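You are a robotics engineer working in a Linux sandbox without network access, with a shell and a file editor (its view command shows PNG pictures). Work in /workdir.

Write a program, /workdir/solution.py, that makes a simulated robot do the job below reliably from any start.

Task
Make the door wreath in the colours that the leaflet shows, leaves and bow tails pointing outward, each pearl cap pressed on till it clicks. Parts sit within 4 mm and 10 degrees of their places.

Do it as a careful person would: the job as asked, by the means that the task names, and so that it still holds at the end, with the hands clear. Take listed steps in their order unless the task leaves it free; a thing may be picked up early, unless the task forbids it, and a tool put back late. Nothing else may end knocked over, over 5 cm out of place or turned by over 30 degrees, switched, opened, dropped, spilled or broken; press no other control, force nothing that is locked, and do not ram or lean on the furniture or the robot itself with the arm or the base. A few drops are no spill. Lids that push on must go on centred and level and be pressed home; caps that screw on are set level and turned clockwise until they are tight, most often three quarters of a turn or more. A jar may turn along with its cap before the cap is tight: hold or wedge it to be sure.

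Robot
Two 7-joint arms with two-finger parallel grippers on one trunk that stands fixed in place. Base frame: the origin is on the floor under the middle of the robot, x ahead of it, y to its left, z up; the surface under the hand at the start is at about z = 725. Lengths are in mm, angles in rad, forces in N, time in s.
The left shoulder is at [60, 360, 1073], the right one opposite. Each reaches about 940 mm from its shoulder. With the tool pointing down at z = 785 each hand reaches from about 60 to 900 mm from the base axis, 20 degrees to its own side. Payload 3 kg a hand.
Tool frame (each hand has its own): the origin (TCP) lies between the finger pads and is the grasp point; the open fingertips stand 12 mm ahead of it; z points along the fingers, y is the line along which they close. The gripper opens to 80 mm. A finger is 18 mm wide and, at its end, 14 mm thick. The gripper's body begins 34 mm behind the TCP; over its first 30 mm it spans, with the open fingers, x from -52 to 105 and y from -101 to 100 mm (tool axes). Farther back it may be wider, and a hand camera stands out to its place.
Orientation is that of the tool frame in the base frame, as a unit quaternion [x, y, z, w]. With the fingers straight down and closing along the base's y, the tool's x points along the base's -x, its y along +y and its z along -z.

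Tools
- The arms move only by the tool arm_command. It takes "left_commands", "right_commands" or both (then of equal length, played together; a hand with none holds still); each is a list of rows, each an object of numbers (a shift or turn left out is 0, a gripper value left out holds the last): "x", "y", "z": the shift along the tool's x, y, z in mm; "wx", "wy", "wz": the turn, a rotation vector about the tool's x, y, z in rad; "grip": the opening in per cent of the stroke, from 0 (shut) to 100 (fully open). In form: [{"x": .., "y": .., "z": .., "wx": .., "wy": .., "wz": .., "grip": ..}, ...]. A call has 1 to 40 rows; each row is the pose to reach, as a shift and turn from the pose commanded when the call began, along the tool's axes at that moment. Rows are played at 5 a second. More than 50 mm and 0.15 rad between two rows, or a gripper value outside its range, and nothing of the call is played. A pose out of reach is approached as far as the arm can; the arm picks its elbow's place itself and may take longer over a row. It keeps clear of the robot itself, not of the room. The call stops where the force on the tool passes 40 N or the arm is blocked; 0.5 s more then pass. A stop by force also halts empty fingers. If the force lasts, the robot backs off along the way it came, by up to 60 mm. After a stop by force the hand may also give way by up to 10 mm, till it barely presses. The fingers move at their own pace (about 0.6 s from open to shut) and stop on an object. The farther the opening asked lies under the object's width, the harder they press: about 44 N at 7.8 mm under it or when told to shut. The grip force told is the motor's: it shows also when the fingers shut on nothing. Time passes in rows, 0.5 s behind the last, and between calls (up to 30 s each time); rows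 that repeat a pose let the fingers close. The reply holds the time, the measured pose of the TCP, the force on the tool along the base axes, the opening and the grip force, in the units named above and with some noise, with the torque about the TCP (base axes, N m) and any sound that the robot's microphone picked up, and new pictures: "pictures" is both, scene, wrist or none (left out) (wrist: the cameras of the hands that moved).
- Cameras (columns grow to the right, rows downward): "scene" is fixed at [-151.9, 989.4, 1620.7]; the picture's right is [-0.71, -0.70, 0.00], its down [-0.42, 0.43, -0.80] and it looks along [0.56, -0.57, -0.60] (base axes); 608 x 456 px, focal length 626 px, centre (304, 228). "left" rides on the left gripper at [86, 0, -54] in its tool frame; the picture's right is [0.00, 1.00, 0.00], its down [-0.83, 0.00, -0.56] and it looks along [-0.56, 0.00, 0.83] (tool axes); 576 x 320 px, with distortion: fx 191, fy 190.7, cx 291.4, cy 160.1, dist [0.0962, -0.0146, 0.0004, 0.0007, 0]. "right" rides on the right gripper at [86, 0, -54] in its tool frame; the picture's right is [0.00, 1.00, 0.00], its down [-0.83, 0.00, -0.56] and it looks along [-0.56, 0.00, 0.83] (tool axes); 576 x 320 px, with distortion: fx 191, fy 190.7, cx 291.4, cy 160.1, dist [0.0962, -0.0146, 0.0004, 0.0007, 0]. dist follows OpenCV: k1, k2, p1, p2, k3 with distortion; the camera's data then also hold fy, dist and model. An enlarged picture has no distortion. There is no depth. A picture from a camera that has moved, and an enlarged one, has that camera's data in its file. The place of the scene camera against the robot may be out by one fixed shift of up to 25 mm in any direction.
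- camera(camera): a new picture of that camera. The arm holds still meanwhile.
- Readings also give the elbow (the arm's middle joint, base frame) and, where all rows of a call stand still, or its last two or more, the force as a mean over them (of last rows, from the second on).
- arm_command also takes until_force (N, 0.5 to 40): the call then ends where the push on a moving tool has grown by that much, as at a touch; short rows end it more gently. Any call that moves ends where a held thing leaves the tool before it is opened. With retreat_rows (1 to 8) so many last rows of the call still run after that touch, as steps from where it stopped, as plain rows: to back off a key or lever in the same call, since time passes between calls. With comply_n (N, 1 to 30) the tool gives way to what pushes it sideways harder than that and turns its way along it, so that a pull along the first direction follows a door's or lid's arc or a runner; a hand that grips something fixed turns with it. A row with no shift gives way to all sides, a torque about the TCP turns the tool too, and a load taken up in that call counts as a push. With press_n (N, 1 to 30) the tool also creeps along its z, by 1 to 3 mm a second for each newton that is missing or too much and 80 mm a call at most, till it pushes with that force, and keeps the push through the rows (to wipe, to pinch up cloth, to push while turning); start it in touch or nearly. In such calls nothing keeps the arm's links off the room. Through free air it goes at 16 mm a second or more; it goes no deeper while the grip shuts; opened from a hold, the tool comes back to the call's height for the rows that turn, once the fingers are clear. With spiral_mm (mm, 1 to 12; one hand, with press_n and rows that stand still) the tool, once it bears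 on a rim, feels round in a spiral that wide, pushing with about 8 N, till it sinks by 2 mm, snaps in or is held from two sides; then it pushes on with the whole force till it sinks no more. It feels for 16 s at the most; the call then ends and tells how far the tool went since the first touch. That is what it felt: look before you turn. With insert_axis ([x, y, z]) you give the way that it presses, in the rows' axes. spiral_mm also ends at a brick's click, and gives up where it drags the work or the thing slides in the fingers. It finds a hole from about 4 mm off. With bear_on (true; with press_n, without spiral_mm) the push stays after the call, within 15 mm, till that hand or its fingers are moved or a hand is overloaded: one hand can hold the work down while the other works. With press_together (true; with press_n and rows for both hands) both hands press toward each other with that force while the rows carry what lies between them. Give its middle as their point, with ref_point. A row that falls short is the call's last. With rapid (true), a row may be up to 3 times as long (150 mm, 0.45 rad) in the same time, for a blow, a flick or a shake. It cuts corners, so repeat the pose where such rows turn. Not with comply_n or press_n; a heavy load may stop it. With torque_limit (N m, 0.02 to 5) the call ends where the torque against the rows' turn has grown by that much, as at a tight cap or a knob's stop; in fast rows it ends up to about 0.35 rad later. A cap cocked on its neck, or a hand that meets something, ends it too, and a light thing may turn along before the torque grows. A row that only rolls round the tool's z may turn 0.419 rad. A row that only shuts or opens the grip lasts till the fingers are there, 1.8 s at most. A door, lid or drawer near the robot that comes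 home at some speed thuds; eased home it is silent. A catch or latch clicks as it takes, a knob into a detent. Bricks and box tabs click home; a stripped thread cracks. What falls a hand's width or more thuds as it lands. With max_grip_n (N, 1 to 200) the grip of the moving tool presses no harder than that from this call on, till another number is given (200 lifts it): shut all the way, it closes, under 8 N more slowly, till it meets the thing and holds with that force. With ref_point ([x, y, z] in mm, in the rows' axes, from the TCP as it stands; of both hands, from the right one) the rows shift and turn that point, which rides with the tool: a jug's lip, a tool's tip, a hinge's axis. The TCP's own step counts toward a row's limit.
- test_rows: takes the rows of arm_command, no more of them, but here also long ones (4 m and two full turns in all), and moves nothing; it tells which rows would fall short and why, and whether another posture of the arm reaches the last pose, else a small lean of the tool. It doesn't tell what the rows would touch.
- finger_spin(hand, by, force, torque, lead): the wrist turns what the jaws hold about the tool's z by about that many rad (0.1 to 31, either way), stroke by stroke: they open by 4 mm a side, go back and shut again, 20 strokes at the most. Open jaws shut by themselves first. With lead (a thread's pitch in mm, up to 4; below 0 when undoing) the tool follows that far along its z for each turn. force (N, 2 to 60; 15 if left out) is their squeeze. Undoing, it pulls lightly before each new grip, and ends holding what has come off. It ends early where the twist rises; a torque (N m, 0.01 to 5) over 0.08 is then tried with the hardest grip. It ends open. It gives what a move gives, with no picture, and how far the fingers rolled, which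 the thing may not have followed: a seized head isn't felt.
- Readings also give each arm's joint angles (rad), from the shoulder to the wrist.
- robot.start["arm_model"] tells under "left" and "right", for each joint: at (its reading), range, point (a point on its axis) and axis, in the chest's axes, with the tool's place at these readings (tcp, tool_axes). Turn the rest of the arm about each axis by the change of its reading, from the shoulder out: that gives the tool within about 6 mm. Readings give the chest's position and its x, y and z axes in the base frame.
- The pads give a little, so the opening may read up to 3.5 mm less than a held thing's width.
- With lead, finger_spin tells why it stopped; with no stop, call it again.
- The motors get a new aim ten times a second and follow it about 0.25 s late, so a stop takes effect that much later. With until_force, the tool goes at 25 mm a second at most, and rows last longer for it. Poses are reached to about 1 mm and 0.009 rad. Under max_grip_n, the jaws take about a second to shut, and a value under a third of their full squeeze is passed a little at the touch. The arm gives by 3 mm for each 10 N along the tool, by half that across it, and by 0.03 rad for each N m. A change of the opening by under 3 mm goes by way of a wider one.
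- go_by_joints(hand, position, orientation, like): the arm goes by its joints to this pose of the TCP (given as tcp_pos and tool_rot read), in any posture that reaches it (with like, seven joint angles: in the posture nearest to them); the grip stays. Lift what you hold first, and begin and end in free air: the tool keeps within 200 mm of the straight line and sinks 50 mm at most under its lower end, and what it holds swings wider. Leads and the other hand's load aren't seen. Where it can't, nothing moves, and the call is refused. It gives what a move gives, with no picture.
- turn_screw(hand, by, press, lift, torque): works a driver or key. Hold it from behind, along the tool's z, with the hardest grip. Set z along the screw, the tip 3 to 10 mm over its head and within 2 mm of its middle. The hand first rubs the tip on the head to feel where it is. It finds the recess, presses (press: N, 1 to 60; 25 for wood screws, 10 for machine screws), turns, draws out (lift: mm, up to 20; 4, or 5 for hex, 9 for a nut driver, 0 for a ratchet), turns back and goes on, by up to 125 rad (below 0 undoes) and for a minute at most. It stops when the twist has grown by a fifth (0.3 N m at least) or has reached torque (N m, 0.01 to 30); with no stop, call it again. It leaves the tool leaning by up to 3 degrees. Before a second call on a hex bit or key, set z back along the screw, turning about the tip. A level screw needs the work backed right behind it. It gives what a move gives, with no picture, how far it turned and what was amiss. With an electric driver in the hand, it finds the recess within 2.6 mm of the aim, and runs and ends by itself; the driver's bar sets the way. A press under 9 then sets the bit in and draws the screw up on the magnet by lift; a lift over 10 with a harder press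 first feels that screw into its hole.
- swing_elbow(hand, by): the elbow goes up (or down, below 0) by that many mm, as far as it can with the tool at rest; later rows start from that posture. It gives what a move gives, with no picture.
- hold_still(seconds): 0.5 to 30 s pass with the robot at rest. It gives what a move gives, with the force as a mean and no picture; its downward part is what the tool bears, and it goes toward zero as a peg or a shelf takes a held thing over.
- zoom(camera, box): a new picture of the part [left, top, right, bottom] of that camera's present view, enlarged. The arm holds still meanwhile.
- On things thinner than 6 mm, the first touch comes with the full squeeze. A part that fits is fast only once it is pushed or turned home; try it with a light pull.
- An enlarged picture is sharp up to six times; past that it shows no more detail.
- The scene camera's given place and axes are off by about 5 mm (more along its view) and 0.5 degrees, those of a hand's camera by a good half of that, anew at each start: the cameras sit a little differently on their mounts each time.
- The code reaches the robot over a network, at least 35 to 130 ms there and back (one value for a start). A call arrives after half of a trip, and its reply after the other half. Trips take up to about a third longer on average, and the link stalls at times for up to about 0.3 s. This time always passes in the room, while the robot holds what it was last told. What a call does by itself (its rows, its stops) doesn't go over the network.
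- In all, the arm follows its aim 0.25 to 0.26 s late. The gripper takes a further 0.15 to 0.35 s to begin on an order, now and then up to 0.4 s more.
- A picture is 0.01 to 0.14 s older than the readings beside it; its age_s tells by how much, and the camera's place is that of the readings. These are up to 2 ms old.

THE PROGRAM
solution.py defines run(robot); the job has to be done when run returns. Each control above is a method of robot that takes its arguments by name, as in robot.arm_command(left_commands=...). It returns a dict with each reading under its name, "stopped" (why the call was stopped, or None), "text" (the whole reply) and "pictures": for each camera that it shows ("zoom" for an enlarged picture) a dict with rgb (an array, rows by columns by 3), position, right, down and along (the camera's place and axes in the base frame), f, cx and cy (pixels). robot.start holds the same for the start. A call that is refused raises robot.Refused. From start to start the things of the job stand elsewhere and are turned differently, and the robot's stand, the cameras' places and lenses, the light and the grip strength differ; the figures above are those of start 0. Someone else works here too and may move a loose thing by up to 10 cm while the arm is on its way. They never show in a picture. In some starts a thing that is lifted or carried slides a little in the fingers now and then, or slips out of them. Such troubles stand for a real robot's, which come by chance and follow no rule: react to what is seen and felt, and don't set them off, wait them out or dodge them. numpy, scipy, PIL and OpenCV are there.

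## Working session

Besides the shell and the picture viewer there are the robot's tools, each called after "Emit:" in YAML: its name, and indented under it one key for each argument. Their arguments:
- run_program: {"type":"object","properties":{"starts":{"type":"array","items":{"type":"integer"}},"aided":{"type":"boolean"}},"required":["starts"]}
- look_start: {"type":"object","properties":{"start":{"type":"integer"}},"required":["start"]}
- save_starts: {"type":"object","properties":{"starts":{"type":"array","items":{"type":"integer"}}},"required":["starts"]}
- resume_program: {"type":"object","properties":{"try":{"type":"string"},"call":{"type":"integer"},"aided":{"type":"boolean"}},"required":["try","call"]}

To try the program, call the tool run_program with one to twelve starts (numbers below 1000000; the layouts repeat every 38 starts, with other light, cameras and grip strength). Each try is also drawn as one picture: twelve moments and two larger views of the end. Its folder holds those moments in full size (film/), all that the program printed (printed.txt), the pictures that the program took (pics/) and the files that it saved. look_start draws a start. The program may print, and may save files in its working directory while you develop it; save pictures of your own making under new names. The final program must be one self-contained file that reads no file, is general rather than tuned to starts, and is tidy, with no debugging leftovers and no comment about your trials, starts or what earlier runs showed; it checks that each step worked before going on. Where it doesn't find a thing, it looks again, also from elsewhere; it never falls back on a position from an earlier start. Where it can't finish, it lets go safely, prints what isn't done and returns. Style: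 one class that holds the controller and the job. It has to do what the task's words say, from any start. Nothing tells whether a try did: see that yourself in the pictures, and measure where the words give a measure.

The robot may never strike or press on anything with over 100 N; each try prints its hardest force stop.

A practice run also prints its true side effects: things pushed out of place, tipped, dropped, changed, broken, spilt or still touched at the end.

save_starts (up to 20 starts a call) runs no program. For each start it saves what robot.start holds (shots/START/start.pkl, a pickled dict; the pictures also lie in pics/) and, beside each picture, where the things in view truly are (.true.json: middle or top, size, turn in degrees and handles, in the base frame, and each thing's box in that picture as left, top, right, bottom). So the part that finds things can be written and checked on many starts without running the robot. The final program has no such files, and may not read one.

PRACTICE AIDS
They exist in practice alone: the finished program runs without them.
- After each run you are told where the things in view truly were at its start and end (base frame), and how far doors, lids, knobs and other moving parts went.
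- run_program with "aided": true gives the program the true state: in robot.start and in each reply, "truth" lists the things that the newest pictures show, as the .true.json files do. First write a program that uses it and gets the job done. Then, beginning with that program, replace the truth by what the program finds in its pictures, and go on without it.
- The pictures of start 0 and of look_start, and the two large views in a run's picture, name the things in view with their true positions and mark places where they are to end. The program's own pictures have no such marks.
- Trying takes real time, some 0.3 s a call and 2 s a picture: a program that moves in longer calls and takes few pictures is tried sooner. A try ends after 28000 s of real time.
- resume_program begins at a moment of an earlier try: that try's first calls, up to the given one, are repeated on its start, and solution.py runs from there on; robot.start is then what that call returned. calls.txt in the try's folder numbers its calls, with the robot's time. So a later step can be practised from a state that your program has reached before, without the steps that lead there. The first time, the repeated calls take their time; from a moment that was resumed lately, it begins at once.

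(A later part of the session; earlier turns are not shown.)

Emit:
run_program:
  starts: [45,238,204,235,242,249,227,134,122,118,120]

```text
start 45: the program ran to its end; ended at 1163 s after 686 calls; force stops 0; side effects: none; picture: runs/025_start45/film.png
truly, at the start (base frame, mm): wreath ring middle [648.0, 136.0, 741.0], turned -92.0 degrees; pink blossom middle [581.0, 415.0, 741.0], turned 22.0 degrees; leaf sprig middle [864.0, -188.0, 733.0], turned 63.0 degrees; yellow blossom middle [445.0, 614.0, 733.0], turned 156.0 degrees; leaf sprig middle [615.0, -219.0, 741.0], turned 139.0 degrees; purple blossom middle [673.0, 311.0, 741.0], turned 161.0 degrees; leaf sprig middle [536.0, -266.0, 740.0], turned 54.0 degrees; purple blossom middle [725.0, 397.0, 741.0], turned -15.0 degrees; leaf sprig middle [744.0, -385.0, 733.0], turned -103.0 degrees; yellow blossom middle [703.0, 624.0, 733.0], turned 38.0 degrees; leaf sprig middle [771.0, -27.0, 733.0], turned 97.0 degrees; pink blossom middle [828.0, 406.0, 733.0], turned -95.0 degrees; leaf sprig middle [391.0, -68.0, 733.0], turned 128.0 degrees; ribbon bow middle [525.0, -181.0, 748.0], turned -113.0 degrees; pearl cap middle [647.0, 396.0, 742.0], turned -92.0 degrees; pearl cap middle [664.0, 694.0, 734.0], turned -93.0 degrees
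truly, at the end (base frame, mm): wreath ring middle [647.0, 135.0, 741.0], turned -93.0 degrees; pink blossom middle [575.0, 217.0, 747.0], turned 6.0 degrees; leaf sprig middle [529.0, 193.0, 752.0], turned 62.0 degrees; yellow blossom middle [650.0, 38.0, 747.0], turned 40.0 degrees; leaf sprig middle [601.0, 22.0, 752.0], turned 164.0 degrees; purple blossom middle [725.0, 175.0, 747.0], turned 143.0 degrees; leaf sprig middle [612.0, 253.0, 752.0], turned 10.0 degrees; purple blossom middle [721.0, 89.0, 747.0], turned -28.0 degrees; leaf sprig middle [711.0, 225.0, 752.0], turned -41.0 degrees; yellow blossom middle [660.0, 233.0, 747.0], turned 14.0 degrees; leaf sprig middle [524.0, 90.0, 752.0], turned 113.0 degrees; pink blossom middle [567.0, 61.0, 747.0], turned -131.0 degrees; leaf sprig middle [702.0, 40.0, 752.0], turned -144.0 degrees; ribbon bow middle [517.0, 142.0, 754.0], turned -93.0 degrees; pearl cap middle [651.0, 38.0, 759.0], turned -146.0 degrees; pearl cap middle [721.0, 88.0, 759.0], turned -137.0 degrees
white pearl: it doesn't seem to be home
white pearl: it doesn't seem to be home
The wreath is done.

start 238: the program ran to its end; ended at 1238 s after 779 calls; force stops 0; side effects: none; picture: runs/025_start238/film.png
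truly, at the start (base frame, mm): wreath ring middle [493.0, 138.0, 741.0], turned 103.0 degrees; pink blossom middle [619.0, 671.0, 733.0], turned -57.0 degrees; leaf sprig middle [768.0, -73.0, 739.0], turned -99.0 degrees; yellow blossom middle [512.0, 651.0, 733.0], turned 27.0 degrees; leaf sprig middle [819.0, -144.0, 733.0], turned 131.0 degrees; purple blossom middle [765.0, 408.0, 741.0], turned 101.0 degrees; leaf sprig middle [434.0, -78.0, 733.0], turned -177.0 degrees; purple blossom middle [642.0, 415.0, 741.0], turned 117.0 degrees; leaf sprig middle [574.0, -90.0, 741.0], turned 57.0 degrees; yellow blossom middle [797.0, 208.0, 733.0], turned 89.0 degrees; leaf sprig middle [338.0, -90.0, 733.0], turned 49.0 degrees; pink blossom middle [409.0, 477.0, 733.0], turned -134.0 degrees; leaf sprig middle [761.0, 64.0, 733.0], turned 2.0 degrees; ribbon bow middle [909.0, -194.0, 740.0], turned 163.0 degrees; pearl cap middle [400.0, 410.0, 734.0], turned 162.0 degrees; pearl cap middle [615.0, 328.0, 742.0], turned 138.0 degrees
truly, at the end (base frame, mm): wreath ring middle [493.0, 136.0, 741.0], turned 102.0 degrees; pink blossom middle [583.0, 75.0, 747.0], turned -99.0 degrees; leaf sprig middle [621.0, 111.0, 752.0], turned -104.0 degrees; yellow blossom middle [464.0, 229.0, 747.0], turned -5.0 degrees; leaf sprig middle [508.0, 257.0, 752.0], turned -1.0 degrees; purple blossom middle [409.0, 162.0, 747.0], turned 107.0 degrees; leaf sprig middle [556.0, 31.0, 752.0], turned -155.0 degrees; purple blossom middle [427.0, 77.0, 747.0], turned 37.0 degrees; leaf sprig middle [414.0, 213.0, 752.0], turned 51.0 degrees; yellow blossom middle [505.0, 39.0, 747.0], turned 29.0 degrees; leaf sprig middle [453.0, 33.0, 752.0], turned 153.0 degrees;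 pink blossom middle [551.0, 228.0, 747.0], turned -116.0 degrees; leaf sprig middle [600.0, 211.0, 752.0], turned -52.0 degrees; ribbon bow middle [620.0, 163.0, 754.0], turned 102.0 degrees; pearl cap middle [427.0, 77.0, 759.0], turned 90.0 degrees; pearl cap middle [464.0, 229.0, 759.0], turned 150.0 degrees
pink blossom: it isn't where it was
yellow blossom: it slipped in the fingers
The wreath is done.

start 204: the program ran to its end; ended at 1295 s after 770 calls; force stops 0; side effects: none; picture: runs/025_start204/film.png
truly, at the start (base frame, mm): wreath ring middle [537.0, 133.0, 741.0], turned 92.0 degrees; pink blossom middle [837.0, 412.0, 733.0], turned -132.0 degrees; leaf sprig middle [739.0, 99.0, 733.0], turned 178.0 degrees; yellow blossom middle [623.0, 658.0, 733.0], turned -11.0 degrees; leaf sprig middle [686.0, -176.0, 748.0], turned -143.0 degrees; purple blossom middle [747.0, 326.0, 741.0], turned 88.0 degrees; leaf sprig middle [706.0, -392.0, 733.0], turned -166.0 degrees; purple blossom middle [771.0, 589.0, 738.0], turned -13.0 degrees; leaf sprig middle [821.0, -250.0, 733.0], turned -9.0 degrees; yellow blossom middle [650.0, 493.0, 741.0], turned -146.0 degrees; leaf sprig middle [851.0, -169.0, 733.0], turned -141.0 degrees; pink blossom middle [803.0, 250.0, 733.0], turned -2.0 degrees; leaf sprig middle [727.0, -55.0, 739.0], turned -37.0 degrees; ribbon bow middle [568.0, -234.0, 748.0], turned 29.0 degrees; pearl cap middle [469.0, 288.0, 734.0], turned 76.0 degrees; pearl cap middle [400.0, 534.0, 734.0], turned -86.0 degrees
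truly, at the end (base frame, mm): wreath ring middle [533.0, 133.0, 741.0], turned 91.0 degrees; pink blossom middle [607.0, 212.0, 747.0], turned 173.0 degrees; leaf sprig middle [575.0, 18.0, 752.0], turned -166.0 degrees; yellow blossom middle [526.0, 35.0, 747.0], turned -100.0 degrees; leaf sprig middle [471.0, 224.0, 752.0], turned 40.0 degrees; purple blossom middle [457.0, 88.0, 747.0], turned 26.0 degrees; leaf sprig middle [474.0, 39.0, 752.0], turned 142.0 degrees; purple blossom middle [456.0, 175.0, 747.0], turned -24.0 degrees; leaf sprig middle [571.0, 249.0, 752.0], turned -12.0 degrees; yellow blossom middle [522.0, 230.0, 747.0], turned 164.0 degrees; leaf sprig middle [654.0, 84.0, 752.0], turned -115.0 degrees; pink blossom middle [611.0, 56.0, 747.0], turned 9.0 degrees; leaf sprig middle [653.0, 186.0, 752.0], turned -63.0 degrees; ribbon bow middle [663.0, 135.0, 754.0], turned 91.0 degrees; pearl cap middle [526.0, 35.0, 759.0], turned 70.0 degrees; pearl cap middle [457.0, 88.0, 759.0], turned 155.0 degrees
green leaf: the fingers met something on the way in
green leaf: the grip is 0 mm wide
white pearl: it doesn't seem to be home
The wreath is done.

start 235: the program ran to its end; ended at 1062 s after 658 calls; force stops 0; side effects: none; picture: runs/025_start235/film.png
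truly, at the start (base frame, mm): wreath ring middle [648.0, 136.0, 741.0], turned -92.0 degrees; pink blossom middle [581.0, 415.0, 741.0], turned 22.0 degrees; leaf sprig middle [864.0, -188.0, 733.0], turned 63.0 degrees; yellow blossom middle [445.0, 614.0, 733.0], turned 156.0 degrees; leaf sprig middle [615.0, -219.0, 741.0], turned 139.0 degrees; purple blossom middle [673.0, 311.0, 741.0], turned 161.0 degrees; leaf sprig middle [536.0, -266.0, 740.0], turned 54.0 degrees; purple blossom middle [725.0, 397.0, 741.0], turned -15.0 degrees; leaf sprig middle [744.0, -385.0, 733.0], turned -103.0 degrees; yellow blossom middle [703.0, 624.0, 733.0], turned 38.0 degrees; leaf sprig middle [771.0, -27.0, 733.0], turned 97.0 degrees; pink blossom middle [828.0, 406.0, 733.0], turned -95.0 degrees; leaf sprig middle [391.0, -68.0, 733.0], turned 128.0 degrees; ribbon bow middle [525.0, -181.0, 748.0], turned -113.0 degrees; pearl cap middle [647.0, 396.0, 742.0], turned -92.0 degrees; pearl cap middle [664.0, 694.0, 734.0], turned -93.0 degrees
truly, at the end (base frame, mm): wreath ring middle [646.0, 131.0, 741.0], turned -92.0 degrees; pink blossom middle [573.0, 213.0, 747.0], turned 7.0 degrees; leaf sprig middle [527.0, 187.0, 752.0], turned 62.0 degrees; yellow blossom middle [651.0, 34.0, 747.0], turned 40.0 degrees; leaf sprig middle [602.0, 18.0, 752.0], turned 165.0 degrees; purple blossom middle [723.0, 173.0, 747.0], turned 144.0 degrees; leaf sprig middle [610.0, 249.0, 752.0], turned 11.0 degrees; purple blossom middle [721.0, 86.0, 747.0], turned -27.0 degrees; leaf sprig middle [709.0, 223.0, 752.0], turned -41.0 degrees; yellow blossom middle [658.0, 229.0, 747.0], turned 15.0 degrees; leaf sprig middle [524.0, 85.0, 752.0], turned 114.0 degrees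; pink blossom middle [567.0, 56.0, 747.0], turned -131.0 degrees; leaf sprig middle [702.0, 37.0, 752.0], turned -143.0 degrees; ribbon bow middle [516.0, 137.0, 754.0], turned -92.0 degrees; pearl cap middle [658.0, 229.0, 759.0], turned -91.0 degrees; pearl cap middle [573.0, 213.0, 759.0], turned -123.0 degrees
The wreath is done.

start 242: the program ran to its end; ended at 1106 s after 676 calls; force stops 0; side effects: none; picture: runs/025_start242/film.png
truly, at the start (base frame, mm): wreath ring middle [537.0, 133.0, 741.0], turned 92.0 degrees; pink blossom middle [837.0, 412.0, 733.0], turned -132.0 degrees; leaf sprig middle [739.0, 99.0, 733.0], turned 178.0 degrees; yellow blossom middle [623.0, 658.0, 733.0], turned -11.0 degrees; leaf sprig middle [686.0, -176.0, 748.0], turned -143.0 degrees; purple blossom middle [747.0, 326.0, 741.0], turned 88.0 degrees; leaf sprig middle [706.0, -392.0, 733.0], turned -166.0 degrees; purple blossom middle [771.0, 589.0, 738.0], turned -13.0 degrees; leaf sprig middle [821.0, -250.0, 733.0], turned -9.0 degrees; yellow blossom middle [650.0, 493.0, 741.0], turned -146.0 degrees; leaf sprig middle [851.0, -169.0, 733.0], turned -141.0 degrees; pink blossom middle [803.0, 250.0, 733.0], turned -2.0 degrees; leaf sprig middle [727.0, -55.0, 739.0], turned -37.0 degrees; ribbon bow middle [568.0, -234.0, 748.0], turned 29.0 degrees; pearl cap middle [469.0, 288.0, 734.0], turned 76.0 degrees; pearl cap middle [400.0, 534.0, 734.0], turned -86.0 degrees
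truly, at the end (base frame, mm): wreath ring middle [533.0, 134.0, 741.0], turned 92.0 degrees; pink blossom middle [607.0, 214.0, 747.0], turned -127.0 degrees; leaf sprig middle [576.0, 19.0, 752.0], turned -165.0 degrees; yellow blossom middle [527.0, 36.0, 747.0], turned -41.0 degrees; leaf sprig middle [655.0, 86.0, 752.0], turned -114.0 degrees; purple blossom middle [458.0, 88.0, 747.0], turned 87.0 degrees; leaf sprig middle [476.0, 39.0, 752.0], turned 143.0 degrees; purple blossom middle [456.0, 175.0, 747.0], turned -22.0 degrees; leaf sprig middle [570.0, 250.0, 752.0], turned -11.0 degrees; yellow blossom middle [521.0, 231.0, 747.0], turned 164.0 degrees; leaf sprig middle [470.0, 224.0, 752.0], turned 40.0 degrees; pink blossom middle [612.0, 57.0, 747.0], turned 10.0 degrees; leaf sprig middle [652.0, 188.0, 752.0], turned -63.0 degrees; ribbon bow middle [663.0, 137.0, 754.0], turned 92.0 degrees; pearl cap middle [527.0, 36.0, 759.0], turned 58.0 degrees; pearl cap middle [458.0, 88.0, 759.0], turned 161.0 degrees
The wreath is done.

start 249: the program ran to its end; ended at 1209 s after 721 calls; force stops 0; side effects: none; picture: runs/025_start249/film.png
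truly, at the start (base frame, mm): wreath ring middle [566.0, 138.0, 741.0], turned -80.0 degrees; pink blossom middle [925.0, 477.0, 733.0], turned 71.0 degrees; leaf sprig middle [809.0, 52.0, 733.0], turned 15.0 degrees; yellow blossom middle [483.0, 418.0, 733.0], turned -134.0 degrees; leaf sprig middle [806.0, -122.0, 741.0], turned -17.0 degrees; purple blossom middle [774.0, 406.0, 741.0], turned -126.0 degrees; leaf sprig middle [922.0, -243.0, 733.0], turned -79.0 degrees; purple blossom middle [661.0, 514.0, 741.0], turned 57.0 degrees; leaf sprig middle [861.0, -350.0, 733.0], turned -176.0 degrees; yellow blossom middle [484.0, 589.0, 733.0], turned -1.0 degrees; leaf sprig middle [685.0, -83.0, 746.0], turned 177.0 degrees; pink blossom middle [648.0, 386.0, 741.0], turned -61.0 degrees; leaf sprig middle [592.0, -291.0, 741.0], turned -10.0 degrees; ribbon bow middle [406.0, -91.0, 740.0], turned 35.0 degrees; pearl cap middle [653.0, 659.0, 734.0], turned -42.0 degrees; pearl cap middle [606.0, 323.0, 742.0], turned 27.0 degrees
truly, at the end (base frame, mm): wreath ring middle [563.0, 138.0, 741.0], turned -80.0 degrees; pink blossom middle [475.0, 203.0, 747.0], turned -41.0 degrees; leaf sprig middle [607.0, 240.0, 752.0], turned -29.0 degrees; yellow blossom middle [555.0, 236.0, 747.0], turned -154.0 degrees; leaf sprig middle [504.0, 245.0, 752.0], turned 23.0 degrees; purple blossom middle [646.0, 108.0, 747.0], turned -136.0 degrees; leaf sprig middle [639.0, 58.0, 752.0], turned -132.0 degrees; purple blossom middle [632.0, 194.0, 747.0], turned 36.0 degrees; leaf sprig middle [453.0, 68.0, 752.0], turned 126.0 degrees; yellow blossom middle [589.0, 44.0, 747.0], turned -68.0 degrees; leaf sprig middle [544.0, 18.0, 752.0], turned 177.0 degrees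; pink blossom middle [502.0, 48.0, 747.0], turned -119.0 degrees; leaf sprig middle [436.0, 169.0, 752.0], turned 74.0 degrees; ribbon bow middle [435.0, 116.0, 754.0], turned -80.0 degrees; pearl cap middle [631.0, 194.0, 759.0], turned -74.0 degrees; pearl cap middle [555.0, 236.0, 759.0], turned -2.0 degrees
white pearl: it isn't where it was
white pearl: it isn't where it was
The wreath is done.

start 227: the program ran to its end; ended at 1180 s after 721 calls; force stops 0; side effects: none; picture: runs/025_start227/film.png
truly, at the start (base frame, mm): wreath ring middle [467.0, 139.0, 741.0], turned 90.0 degrees; pink blossom middle [455.0, 596.0, 733.0], turned 119.0 degrees; leaf sprig middle [520.0, -275.0, 735.0], turned -20.0 degrees; yellow blossom middle [570.0, 457.0, 741.0], turned -2.0 degrees; leaf sprig middle [538.0, -224.0, 741.0], turned -114.0 degrees; purple blossom middle [642.0, 562.0, 741.0], turned 68.0 degrees; leaf sprig middle [596.0, -304.0, 741.0], turned -158.0 degrees; purple blossom middle [660.0, 461.0, 741.0], turned 48.0 degrees; leaf sprig middle [835.0, -161.0, 733.0], turned 47.0 degrees; yellow blossom middle [853.0, 440.0, 733.0], turned -27.0 degrees; leaf sprig middle [594.0, -45.0, 737.0], turned -169.0 degrees; pink blossom middle [595.0, 316.0, 741.0], turned -34.0 degrees; leaf sprig middle [726.0, -362.0, 733.0], turned -69.0 degrees; ribbon bow middle [771.0, -15.0, 740.0], turned 131.0 degrees; pearl cap middle [391.0, 387.0, 734.0], turned -140.0 degrees; pearl cap middle [420.0, 443.0, 734.0], turned 28.0 degrees
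truly, at the end (base frame, mm): wreath ring middle [457.0, 89.0, 741.0], turned 90.0 degrees; pink blossom middle [533.0, 10.0, 747.0], turned 69.0 degrees; leaf sprig middle [496.0, 204.0, 752.0], turned -13.0 degrees; yellow blossom middle [448.0, -9.0, 747.0], turned -42.0 degrees; leaf sprig middle [577.0, 140.0, 752.0], turned -64.0 degrees; purple blossom middle [380.0, 131.0, 747.0], turned 34.0 degrees; leaf sprig middle [578.0, 38.0, 752.0], turned -115.0 degrees; purple blossom middle [381.0, 45.0, 747.0], turned 25.0 degrees; leaf sprig middle [396.0, 180.0, 752.0], turned 39.0 degrees; yellow blossom middle [447.0, 185.0, 747.0], turned -138.0 degrees; leaf sprig middle [498.0, -27.0, 752.0], turned -167.0 degrees; pink blossom middle [533.0, 166.0, 747.0], turned -69.0 degrees; leaf sprig middle [397.0, -5.0, 752.0], turned 142.0 degrees; ribbon bow middle [587.0, 88.0, 754.0], turned 90.0 degrees; pearl cap middle [448.0, 185.0, 759.0], turned -128.0 degrees; pearl cap middle [380.0, 44.0, 759.0], turned -82.0 degrees
getting ready: the ring doesn't look as expected
The wreath is done.

start 134: the program ran to its end; ended at 1277 s after 745 calls; force stops 0; side effects: none; picture: runs/025_start134/film.png
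truly, at the start (base frame, mm): wreath ring middle [658.0, 30.0, 741.0], turned -90.0 degrees; pink blossom middle [373.0, 254.0, 733.0], turned -135.0 degrees; leaf sprig middle [601.0, -489.0, 733.0], turned -168.0 degrees; yellow blossom middle [664.0, 490.0, 738.0], turned 108.0 degrees; leaf sprig middle [599.0, -281.0, 747.0], turned -50.0 degrees; purple blossom middle [889.0, 259.0, 733.0], turned 9.0 degrees; leaf sprig middle [767.0, -466.0, 733.0], turned -138.0 degrees; purple blossom middle [519.0, 287.0, 741.0], turned -4.0 degrees; leaf sprig middle [881.0, -300.0, 733.0], turned 1.0 degrees; yellow blossom middle [695.0, 304.0, 741.0], turned -104.0 degrees; leaf sprig middle [786.0, -159.0, 740.0], turned 105.0 degrees; pink blossom middle [696.0, 214.0, 741.0], turned 60.0 degrees; leaf sprig middle [515.0, -275.0, 737.0], turned -17.0 degrees; ribbon bow middle [579.0, -371.0, 748.0], turned 61.0 degrees; pearl cap middle [762.0, 291.0, 742.0], turned 32.0 degrees; pearl cap middle [850.0, 517.0, 734.0], turned 103.0 degrees
truly, at the end (base frame, mm): wreath ring middle [655.0, 31.0, 741.0], turned -90.0 degrees; pink blossom middle [579.0, -47.0, 747.0], turned -129.0 degrees; leaf sprig middle [615.0, -84.0, 752.0], turned 167.0 degrees; yellow blossom middle [665.0, -66.0, 747.0], turned -17.0 degrees; leaf sprig middle [535.0, -20.0, 752.0], turned 116.0 degrees; purple blossom middle [732.0, -11.0, 747.0], turned -25.0 degrees; leaf sprig middle [715.0, -61.0, 752.0], turned -141.0 degrees; purple blossom middle [731.0, 75.0, 747.0], turned 26.0 degrees; leaf sprig middle [535.0, 83.0, 752.0], turned 64.0 degrees; yellow blossom middle [663.0, 130.0, 747.0], turned -103.0 degrees; leaf sprig middle [715.0, 124.0, 752.0], turned -38.0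 degrees; pink blossom middle [578.0, 109.0, 747.0], turned 69.0 degrees; leaf sprig middle [614.0, 147.0, 752.0], turned 13.0 degrees; ribbon bow middle [525.0, 31.0, 754.0], turned -90.0 degrees; pearl cap middle [731.0, 75.0, 759.0], turned 34.0 degrees; pearl cap middle [732.0, -12.0, 759.0], turned 37.0 degrees
green leaf: the grip is 0 mm wide
The wreath is done.

start 122: the program ran to its end; ended at 1049 s after 646 calls; force stops 0; side effects: none; picture: runs/025_start122/film.png
truly, at the start (base frame, mm): wreath ring middle [642.0, 96.0, 741.0], turned -88.0 degrees; pink blossom middle [760.0, 598.0, 733.0], turned -132.0 degrees; leaf sprig middle [875.0, -309.0, 733.0], turned -138.0 degrees; yellow blossom middle [574.0, 615.0, 733.0], turned -153.0 degrees; leaf sprig middle [854.0, -400.0, 733.0], turned 113.0 degrees; purple blossom middle [806.0, 402.0, 741.0], turned 156.0 degrees; leaf sprig middle [857.0, -23.0, 733.0], turned -159.0 degrees; purple blossom middle [667.0, 431.0, 741.0], turned -112.0 degrees; leaf sprig middle [784.0, -408.0, 733.0], turned 14.0 degrees; yellow blossom middle [854.0, 321.0, 733.0], turned 1.0 degrees; leaf sprig middle [718.0, -112.0, 741.0], turned 97.0 degrees; pink blossom middle [445.0, 313.0, 733.0], turned -138.0 degrees; leaf sprig middle [623.0, -66.0, 733.0], turned -2.0 degrees; ribbon bow middle [559.0, -278.0, 748.0], turned -109.0 degrees; pearl cap middle [653.0, 332.0, 742.0], turned 155.0 degrees; pearl cap middle [843.0, 498.0, 734.0], turned 85.0 degrees
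truly, at the end (base frame, mm): wreath ring middle [638.0, 96.0, 741.0], turned -88.0 degrees; pink blossom middle [565.0, 15.0, 747.0], turned 173.0 degrees; leaf sprig middle [695.0, 191.0, 752.0], turned -37.0 degrees; yellow blossom middle [644.0, 194.0, 747.0], turned 139.0 degrees; leaf sprig middle [602.0, -20.0, 752.0], turned 169.0 degrees; purple blossom middle [717.0, 55.0, 747.0], turned 157.0 degrees; leaf sprig middle [702.0, 6.0, 752.0], turned -139.0 degrees; purple blossom middle [714.0, 143.0, 747.0], turned -152.0 degrees; leaf sprig middle [516.0, 143.0, 752.0], turned 66.0 degrees; yellow blossom middle [651.0, -1.0, 747.0], turned -75.0 degrees; leaf sprig middle [520.0, 41.0, 752.0], turned 118.0 degrees; pink blossom middle [560.0, 172.0, 747.0], turned -109.0 degrees; leaf sprig middle [595.0, 211.0, 752.0], turned 15.0 degrees; ribbon bow middle [509.0, 92.0, 754.0], turned -88.0 degrees; pearl cap middle [713.0, 142.0, 759.0], turned 152.0 degrees; pearl cap middle [560.0, 172.0, 759.0], turned -24.0 degrees
The wreath is done.

start 118: the program ran to its end; ended at 1131 s after 669 calls; force stops 0; side effects: none; picture: runs/025_start118/film.png
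truly, at the start (base frame, mm): wreath ring middle [664.0, 24.0, 741.0], turned -94.0 degrees; pink blossom middle [658.0, 448.0, 741.0], turned -130.0 degrees; leaf sprig middle [652.0, -343.0, 748.0], turned -165.0 degrees; yellow blossom middle [639.0, 290.0, 741.0], turned -42.0 degrees; leaf sprig middle [782.0, -276.0, 736.0], turned 29.0 degrees; purple blossom middle [378.0, 250.0, 733.0], turned 172.0 degrees; leaf sprig middle [554.0, -332.0, 741.0], turned 148.0 degrees; purple blossom middle [746.0, 234.0, 741.0], turned 26.0 degrees; leaf sprig middle [505.0, -198.0, 736.0], turned 130.0 degrees; yellow blossom middle [749.0, 438.0, 741.0], turned -21.0 degrees; leaf sprig middle [832.0, -386.0, 733.0], turned 148.0 degrees; pink blossom middle [414.0, 391.0, 733.0], turned 56.0 degrees; leaf sprig middle [802.0, -170.0, 734.0], turned 19.0 degrees; ribbon bow middle [393.0, 40.0, 740.0], turned -105.0 degrees; pearl cap middle [665.0, 216.0, 742.0], turned -47.0 degrees; pearl cap middle [529.0, 187.0, 734.0], turned 158.0 degrees
truly, at the end (base frame, mm): wreath ring middle [661.0, 25.0, 741.0], turned -94.0 degrees; pink blossom middle [579.0, -47.0, 747.0], turned -14.0 degrees; leaf sprig middle [537.0, -17.0, 752.0], turned 111.0 degrees; yellow blossom middle [662.0, -73.0, 747.0], turned -81.0 degrees; leaf sprig middle [545.0, 86.0, 752.0], turned 60.0 degrees; purple blossom middle [733.0, -23.0, 747.0], turned 149.0 degrees; leaf sprig middle [612.0, -87.0, 752.0], turned 163.0 degrees; purple blossom middle [741.0, 62.0, 747.0], turned 22.0 degrees; leaf sprig middle [714.0, -72.0, 752.0], turned -146.0 degrees; yellow blossom middle [677.0, 122.0, 747.0], turned -48.0 degrees; leaf sprig middle [727.0, 113.0, 752.0], turned -43.0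 degrees; pink blossom middle [591.0, 109.0, 747.0], turned 5.0 degrees; leaf sprig middle [630.0, 143.0, 752.0], turned 9.0 degrees; ribbon bow middle [531.0, 35.0, 754.0], turned -94.0 degrees; pearl cap middle [677.0, 122.0, 759.0], turned -39.0 degrees; pearl cap middle [662.0, -73.0, 759.0], turned 115.0 degrees
pink blossom: the grip is 31 mm wide
The wreath is done.

start 120: the program ran to its end; ended at 1170 s after 687 calls; force stops 0; side effects: none; picture: runs/025_start120/film.png
truly, at the start (base frame, mm): wreath ring middle [489.0, 90.0, 741.0], turned 73.0 degrees; pink blossom middle [835.0, 535.0, 738.0], turned -172.0 degrees; leaf sprig middle [839.0, -282.0, 735.0], turned 5.0 degrees; yellow blossom middle [495.0, 415.0, 733.0], turned 21.0 degrees; leaf sprig middle [539.0, -151.0, 733.0], turned 83.0 degrees; purple blossom middle [700.0, 91.0, 733.0], turned 92.0 degrees; leaf sprig middle [702.0, -381.0, 735.0], turned -74.0 degrees; purple blossom middle [799.0, 615.0, 733.0], turned -77.0 degrees; leaf sprig middle [829.0, -129.0, 739.0], turned -28.0 degrees; yellow blossom middle [759.0, 358.0, 741.0], turned -105.0 degrees; leaf sprig middle [722.0, -231.0, 741.0], turned 70.0 degrees; pink blossom middle [500.0, 505.0, 733.0], turned -107.0 degrees; leaf sprig middle [590.0, -164.0, 741.0], turned -83.0 degrees; ribbon bow middle [771.0, -36.0, 740.0], turned 11.0 degrees; pearl cap middle [803.0, 460.0, 742.0], turned 27.0 degrees; pearl cap middle [688.0, 592.0, 734.0], turned -66.0 degrees
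truly, at the end (base frame, mm): wreath ring middle [487.0, 91.0, 741.0], turned 73.0 degrees; pink blossom middle [537.0, -7.0, 747.0], turned -9.0 degrees; leaf sprig middle [617.0, 103.0, 752.0], turned -82.0 degrees; yellow blossom middle [508.0, 186.0, 747.0], turned -34.0 degrees; leaf sprig middle [402.0, 19.0, 752.0], turned 124.0 degrees; purple blossom middle [402.0, 71.0, 747.0], turned 68.0 degrees; leaf sprig middle [587.0, 5.0, 752.0], turned -133.0 degrees; purple blossom middle [427.0, 154.0, 747.0], turned -43.0 degrees; leaf sprig middle [560.0, 188.0, 752.0], turned -30.0 degrees; yellow blossom middle [450.0, -1.0, 747.0], turned -121.0 degrees; leaf sprig middle [457.0, 196.0, 752.0], turned 21.0 degrees; pink blossom middle [583.0, 142.0, 747.0], turned -147.0 degrees; leaf sprig middle [491.0, -32.0, 752.0], turned 175.0 degrees; ribbon bow middle [611.0, 51.0, 754.0], turned 73.0 degrees; pearl cap middle [401.0, 72.0, 759.0], turned 16.0 degrees; pearl cap middle [427.0, 154.0, 759.0], turned -119.0 degrees
green leaf: none is in sight
The wreath is done.
```

```bash
cd /workdir; python dev/sm.py 025 | cut -c1-1300
```

```text
025_start118 19 plain; #669 clearing the hands True clock 1131 cpu 44 rss 335
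gre #101 r-3 c3.3 t19/10 i | gre #125 l5 ipp | gre #183 rRELAY c11.7 t24/61 | pin #281 l-2 !#289 the grip is 31 mm wide | che C153:.48 C154:.56
025_start120 18 plain; #687 clearing the hands True clock 1170 cpu 45 rss 323
gre #154 rRELAY c4.1 t25/27 | gre #199 r1 c4.3 t16/20 i | gre !#243 none is in sight | gre SURVEY #296 l-3 i | pin #347 l-2 ipp | whi #592 l-6 i H124:.55 H125:.53 H126:.54 H127:.38 H128:.57/3.5p*
025_start122 18 plain; #646 clearing the hands True clock 1049 cpu 43 rss 327
gre #150 r5 c6.3 t37/30 i | gre #175 r-5 c2.9 t8/30 ip | yel #309 l4 c3.1 t0/0 ip | whi #413 lRELAY c9.5 t19/50 | whi #548 l6 Q#551 i H123:.25 H124:.50 H125:.41 H126:.30/3.1 H127:.46/2.6p*
025_start134 20 plain; #745 clearing the hands True clock 1277 cpu 53 rss 324
gre #102 rRELAY c19.3 t10/10 | gre #120 lRELAY c13.3 t20/65 | gre #166 lRELAY c9.8 t30/45 !#176 the grip is 0 mm wide | gre #211 rRELAY c6.0 t22/21 | gre #303 lRELAY c18.7 t30/55 | pur #482 l6 c2.1 t20/20 i | whi #595 lRELAY c10.2 t11/54 | che C165:.52
025_start204 17 plain; #770 clearing the hands True clock 1295 cpu 55 rss 334
gre #152 lRELAY c17.6 t24/61 !#160 the fingers met something on the way in | gre #168 r-1 c4.6 t29/20 i | gre #218 r-5 c2.3 t3/25 ip | gre #246 rRELAY c18.8 t10/10 | gre #266 rRELAY c21.9 t10/10 | gre #287 rRELAY c21.6 t10/58 | gre #307 lRELAY c17.3 t22/68 !#316 the grip is 0 mm wide | gre #323 lRELAY c17.0 t17/68 | whi #561 l4 ip !#583 it doesn't seem to be home | whi* CLICK | whi | whi #637 l6 i H133:.55 H134:.48/2.6 H135:.56 H136:.45 H137:.10p* | che C169:.36 C171:.44
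025_start227 17 plain; #721 clearing the hands True clock 1180 cpu 46 rss 319
get fit_leaflet1:.20 SURVEY !#95 the ring doesn't look as expected | get SURVEY fit_leaflet4:.21 SURVEY | gre #298 r5 c3.4 t24/10 i | whi #538 l4 i H102:.65/3.0 H103:.29 H104:.68/3.6p* | whi #654 l6 i H132:.57 H133:.26 H134:.58 H135:.46 H136:.29p* | che C154:.44 C156:.28
025_start235 18 plain; #658 clearing the hands True clock 1062 cpu 43 rss 328
gre #185 r-1 c3.4 t24/10 i | gre #239 rRELAY c3.8 t28/27 | pin #283 l-2 ipp | whi #474 l2 i H102:.51 H103:.38 H104:.50 H105:.39 H106:.52p* | red #615 r0 ipp
025_start238 17 plain; #779 clearing the hands True clock 1238 cpu 56 rss 320
gre #211 r-1 ipp | pin #300 l-2 P55:.29 P56:.00 !#304 it isn't where it was | yel #364 l4 Q#372 !#375 it slipped in the fingers | yel SURVEY #430 l4 ip | whi #538 lRELAY c12.6 t19/30 | whi #558 lRELAY c12.5 t18/30 | whi #577 lRELAY c14.4 t13/50 | whi #710 l6 i H145:.75/3.5 H146:.29 H147:.69/2.9p* | red #741 r0 c3.6 t20/20 i | che C165:.56 C166:.40
025_start242 20 plain; #676 clearing the hands True clock 1106 cpu 45 rss 318
gre #155 rRELAY c18.7 t10/10 | gre #175 rRELAY c13.2 t20/65 | gre #225 r5 c4.7 t30/20 ip | che C151:.16 C153:.32
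025_start249 19 plain; #721 clearing the hands True clock 1209 cpu 48 rss 335
gre #126 l-5 c3.5 t25/10 i | gre #203 rRELAY c3.7 t23/22 | gre #248 rRELAY c5.4 t10/10 | pin #317 l-2 c3.8 t31/30 i | whi #529 l-6 P117:.33 P118:.00 !#533 it isn't where it was | whi L133:.15 L134:.15 L135:.18 !#598 it isn't where it was | whi SURVEY #654 l2 ip*
025_start45 17 plain; #686 clearing the hands True clock 1163 cpu 47 rss 325
gre #181 r-1 c3.4 t23/10 i | gre #235 rRELAY c3.8 t28/27 | pur #405 l6 ipp R90:.55 | whi #436 l-4 ip* <pop> !#458 it doesn't seem to be home | whi* CLICK | whi | whi #483 l-2 ip R106:.55 !#505 it doesn't seem to be home | whi CLICK* | whi | whi #563 l2 i H121:.65/2.7 H122:.75/2.9 H123:.35 H124:.69/3.9p*
```

```bash
cd /workdir; ls; ls dev dev/src runs | head -120; wc -l dev/src/*
```

```text
dev
pics
runs
shots
solution.py
start0
dev:
build.py
col.py
collect.py
dr.sh
e1.py
e2.py
e3.py
ed.py
fit0.py
fitbow.py
fitleaf.py
fitpearl.py
he13.npy
he13left.npy
he13right.npy
kin0.py
lay.py
lib0.py
lib1.py
m1.png
m2.png
meas.py
meas2.py
mk_drag.py
mock.py
mont.py
off.py
ov.py
resume.py
ringba.py
ringba2.py
ringba3.py
sm.py
sol010.py
src
src_012
src_013
src_014
src_015
src_017
src_025
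stat.py
t1.py
t_22.py
t_22b.py
t_22c.py
t_30.py
t_bow.py
t_cam.py
t_cnt.py
t_dr.py
t_far.py
t_floor.py
t_held.py
t_held2.py
t_hit.py
t_hover.py
t_leaf.py
t_lf.py
t_map.py
t_mem.py
t_part.py
t_pearl.py
t_plan.py
t_ref.py
t_rel.py
t_roll.py
t_wb.py
tr.sh
trace.py
why.py

dev/src:
a_head.py
a_init.py
b_motion.py
c_vision.py
d_plan.py
e_job.py

runs:
003_start1
004_start3
005_start13
006_start13
007_start13
008_start13
009_start13
010_start1
010_start11
010_start19
010_start20
010_start23
010_start27
010_start30
010_start32
010_start34
010_start35
010_start5
010_start9
011_start1
011_start11
011_start19
011_start27
011_start30
011_start34
011_start35
011_start9
012_start0
012_start13
012_start22
012_start7
013_start10
013_start13
013_start14
013_start19
013_start22
013_start23
013_start25
  263 dev/src/a_head.py
   21 dev/src/a_init.py
  319 dev/src/b_motion.py
  384 dev/src/c_vision.py
  195 dev/src/d_plan.py
  466 dev/src/e_job.py
 1648 total
```

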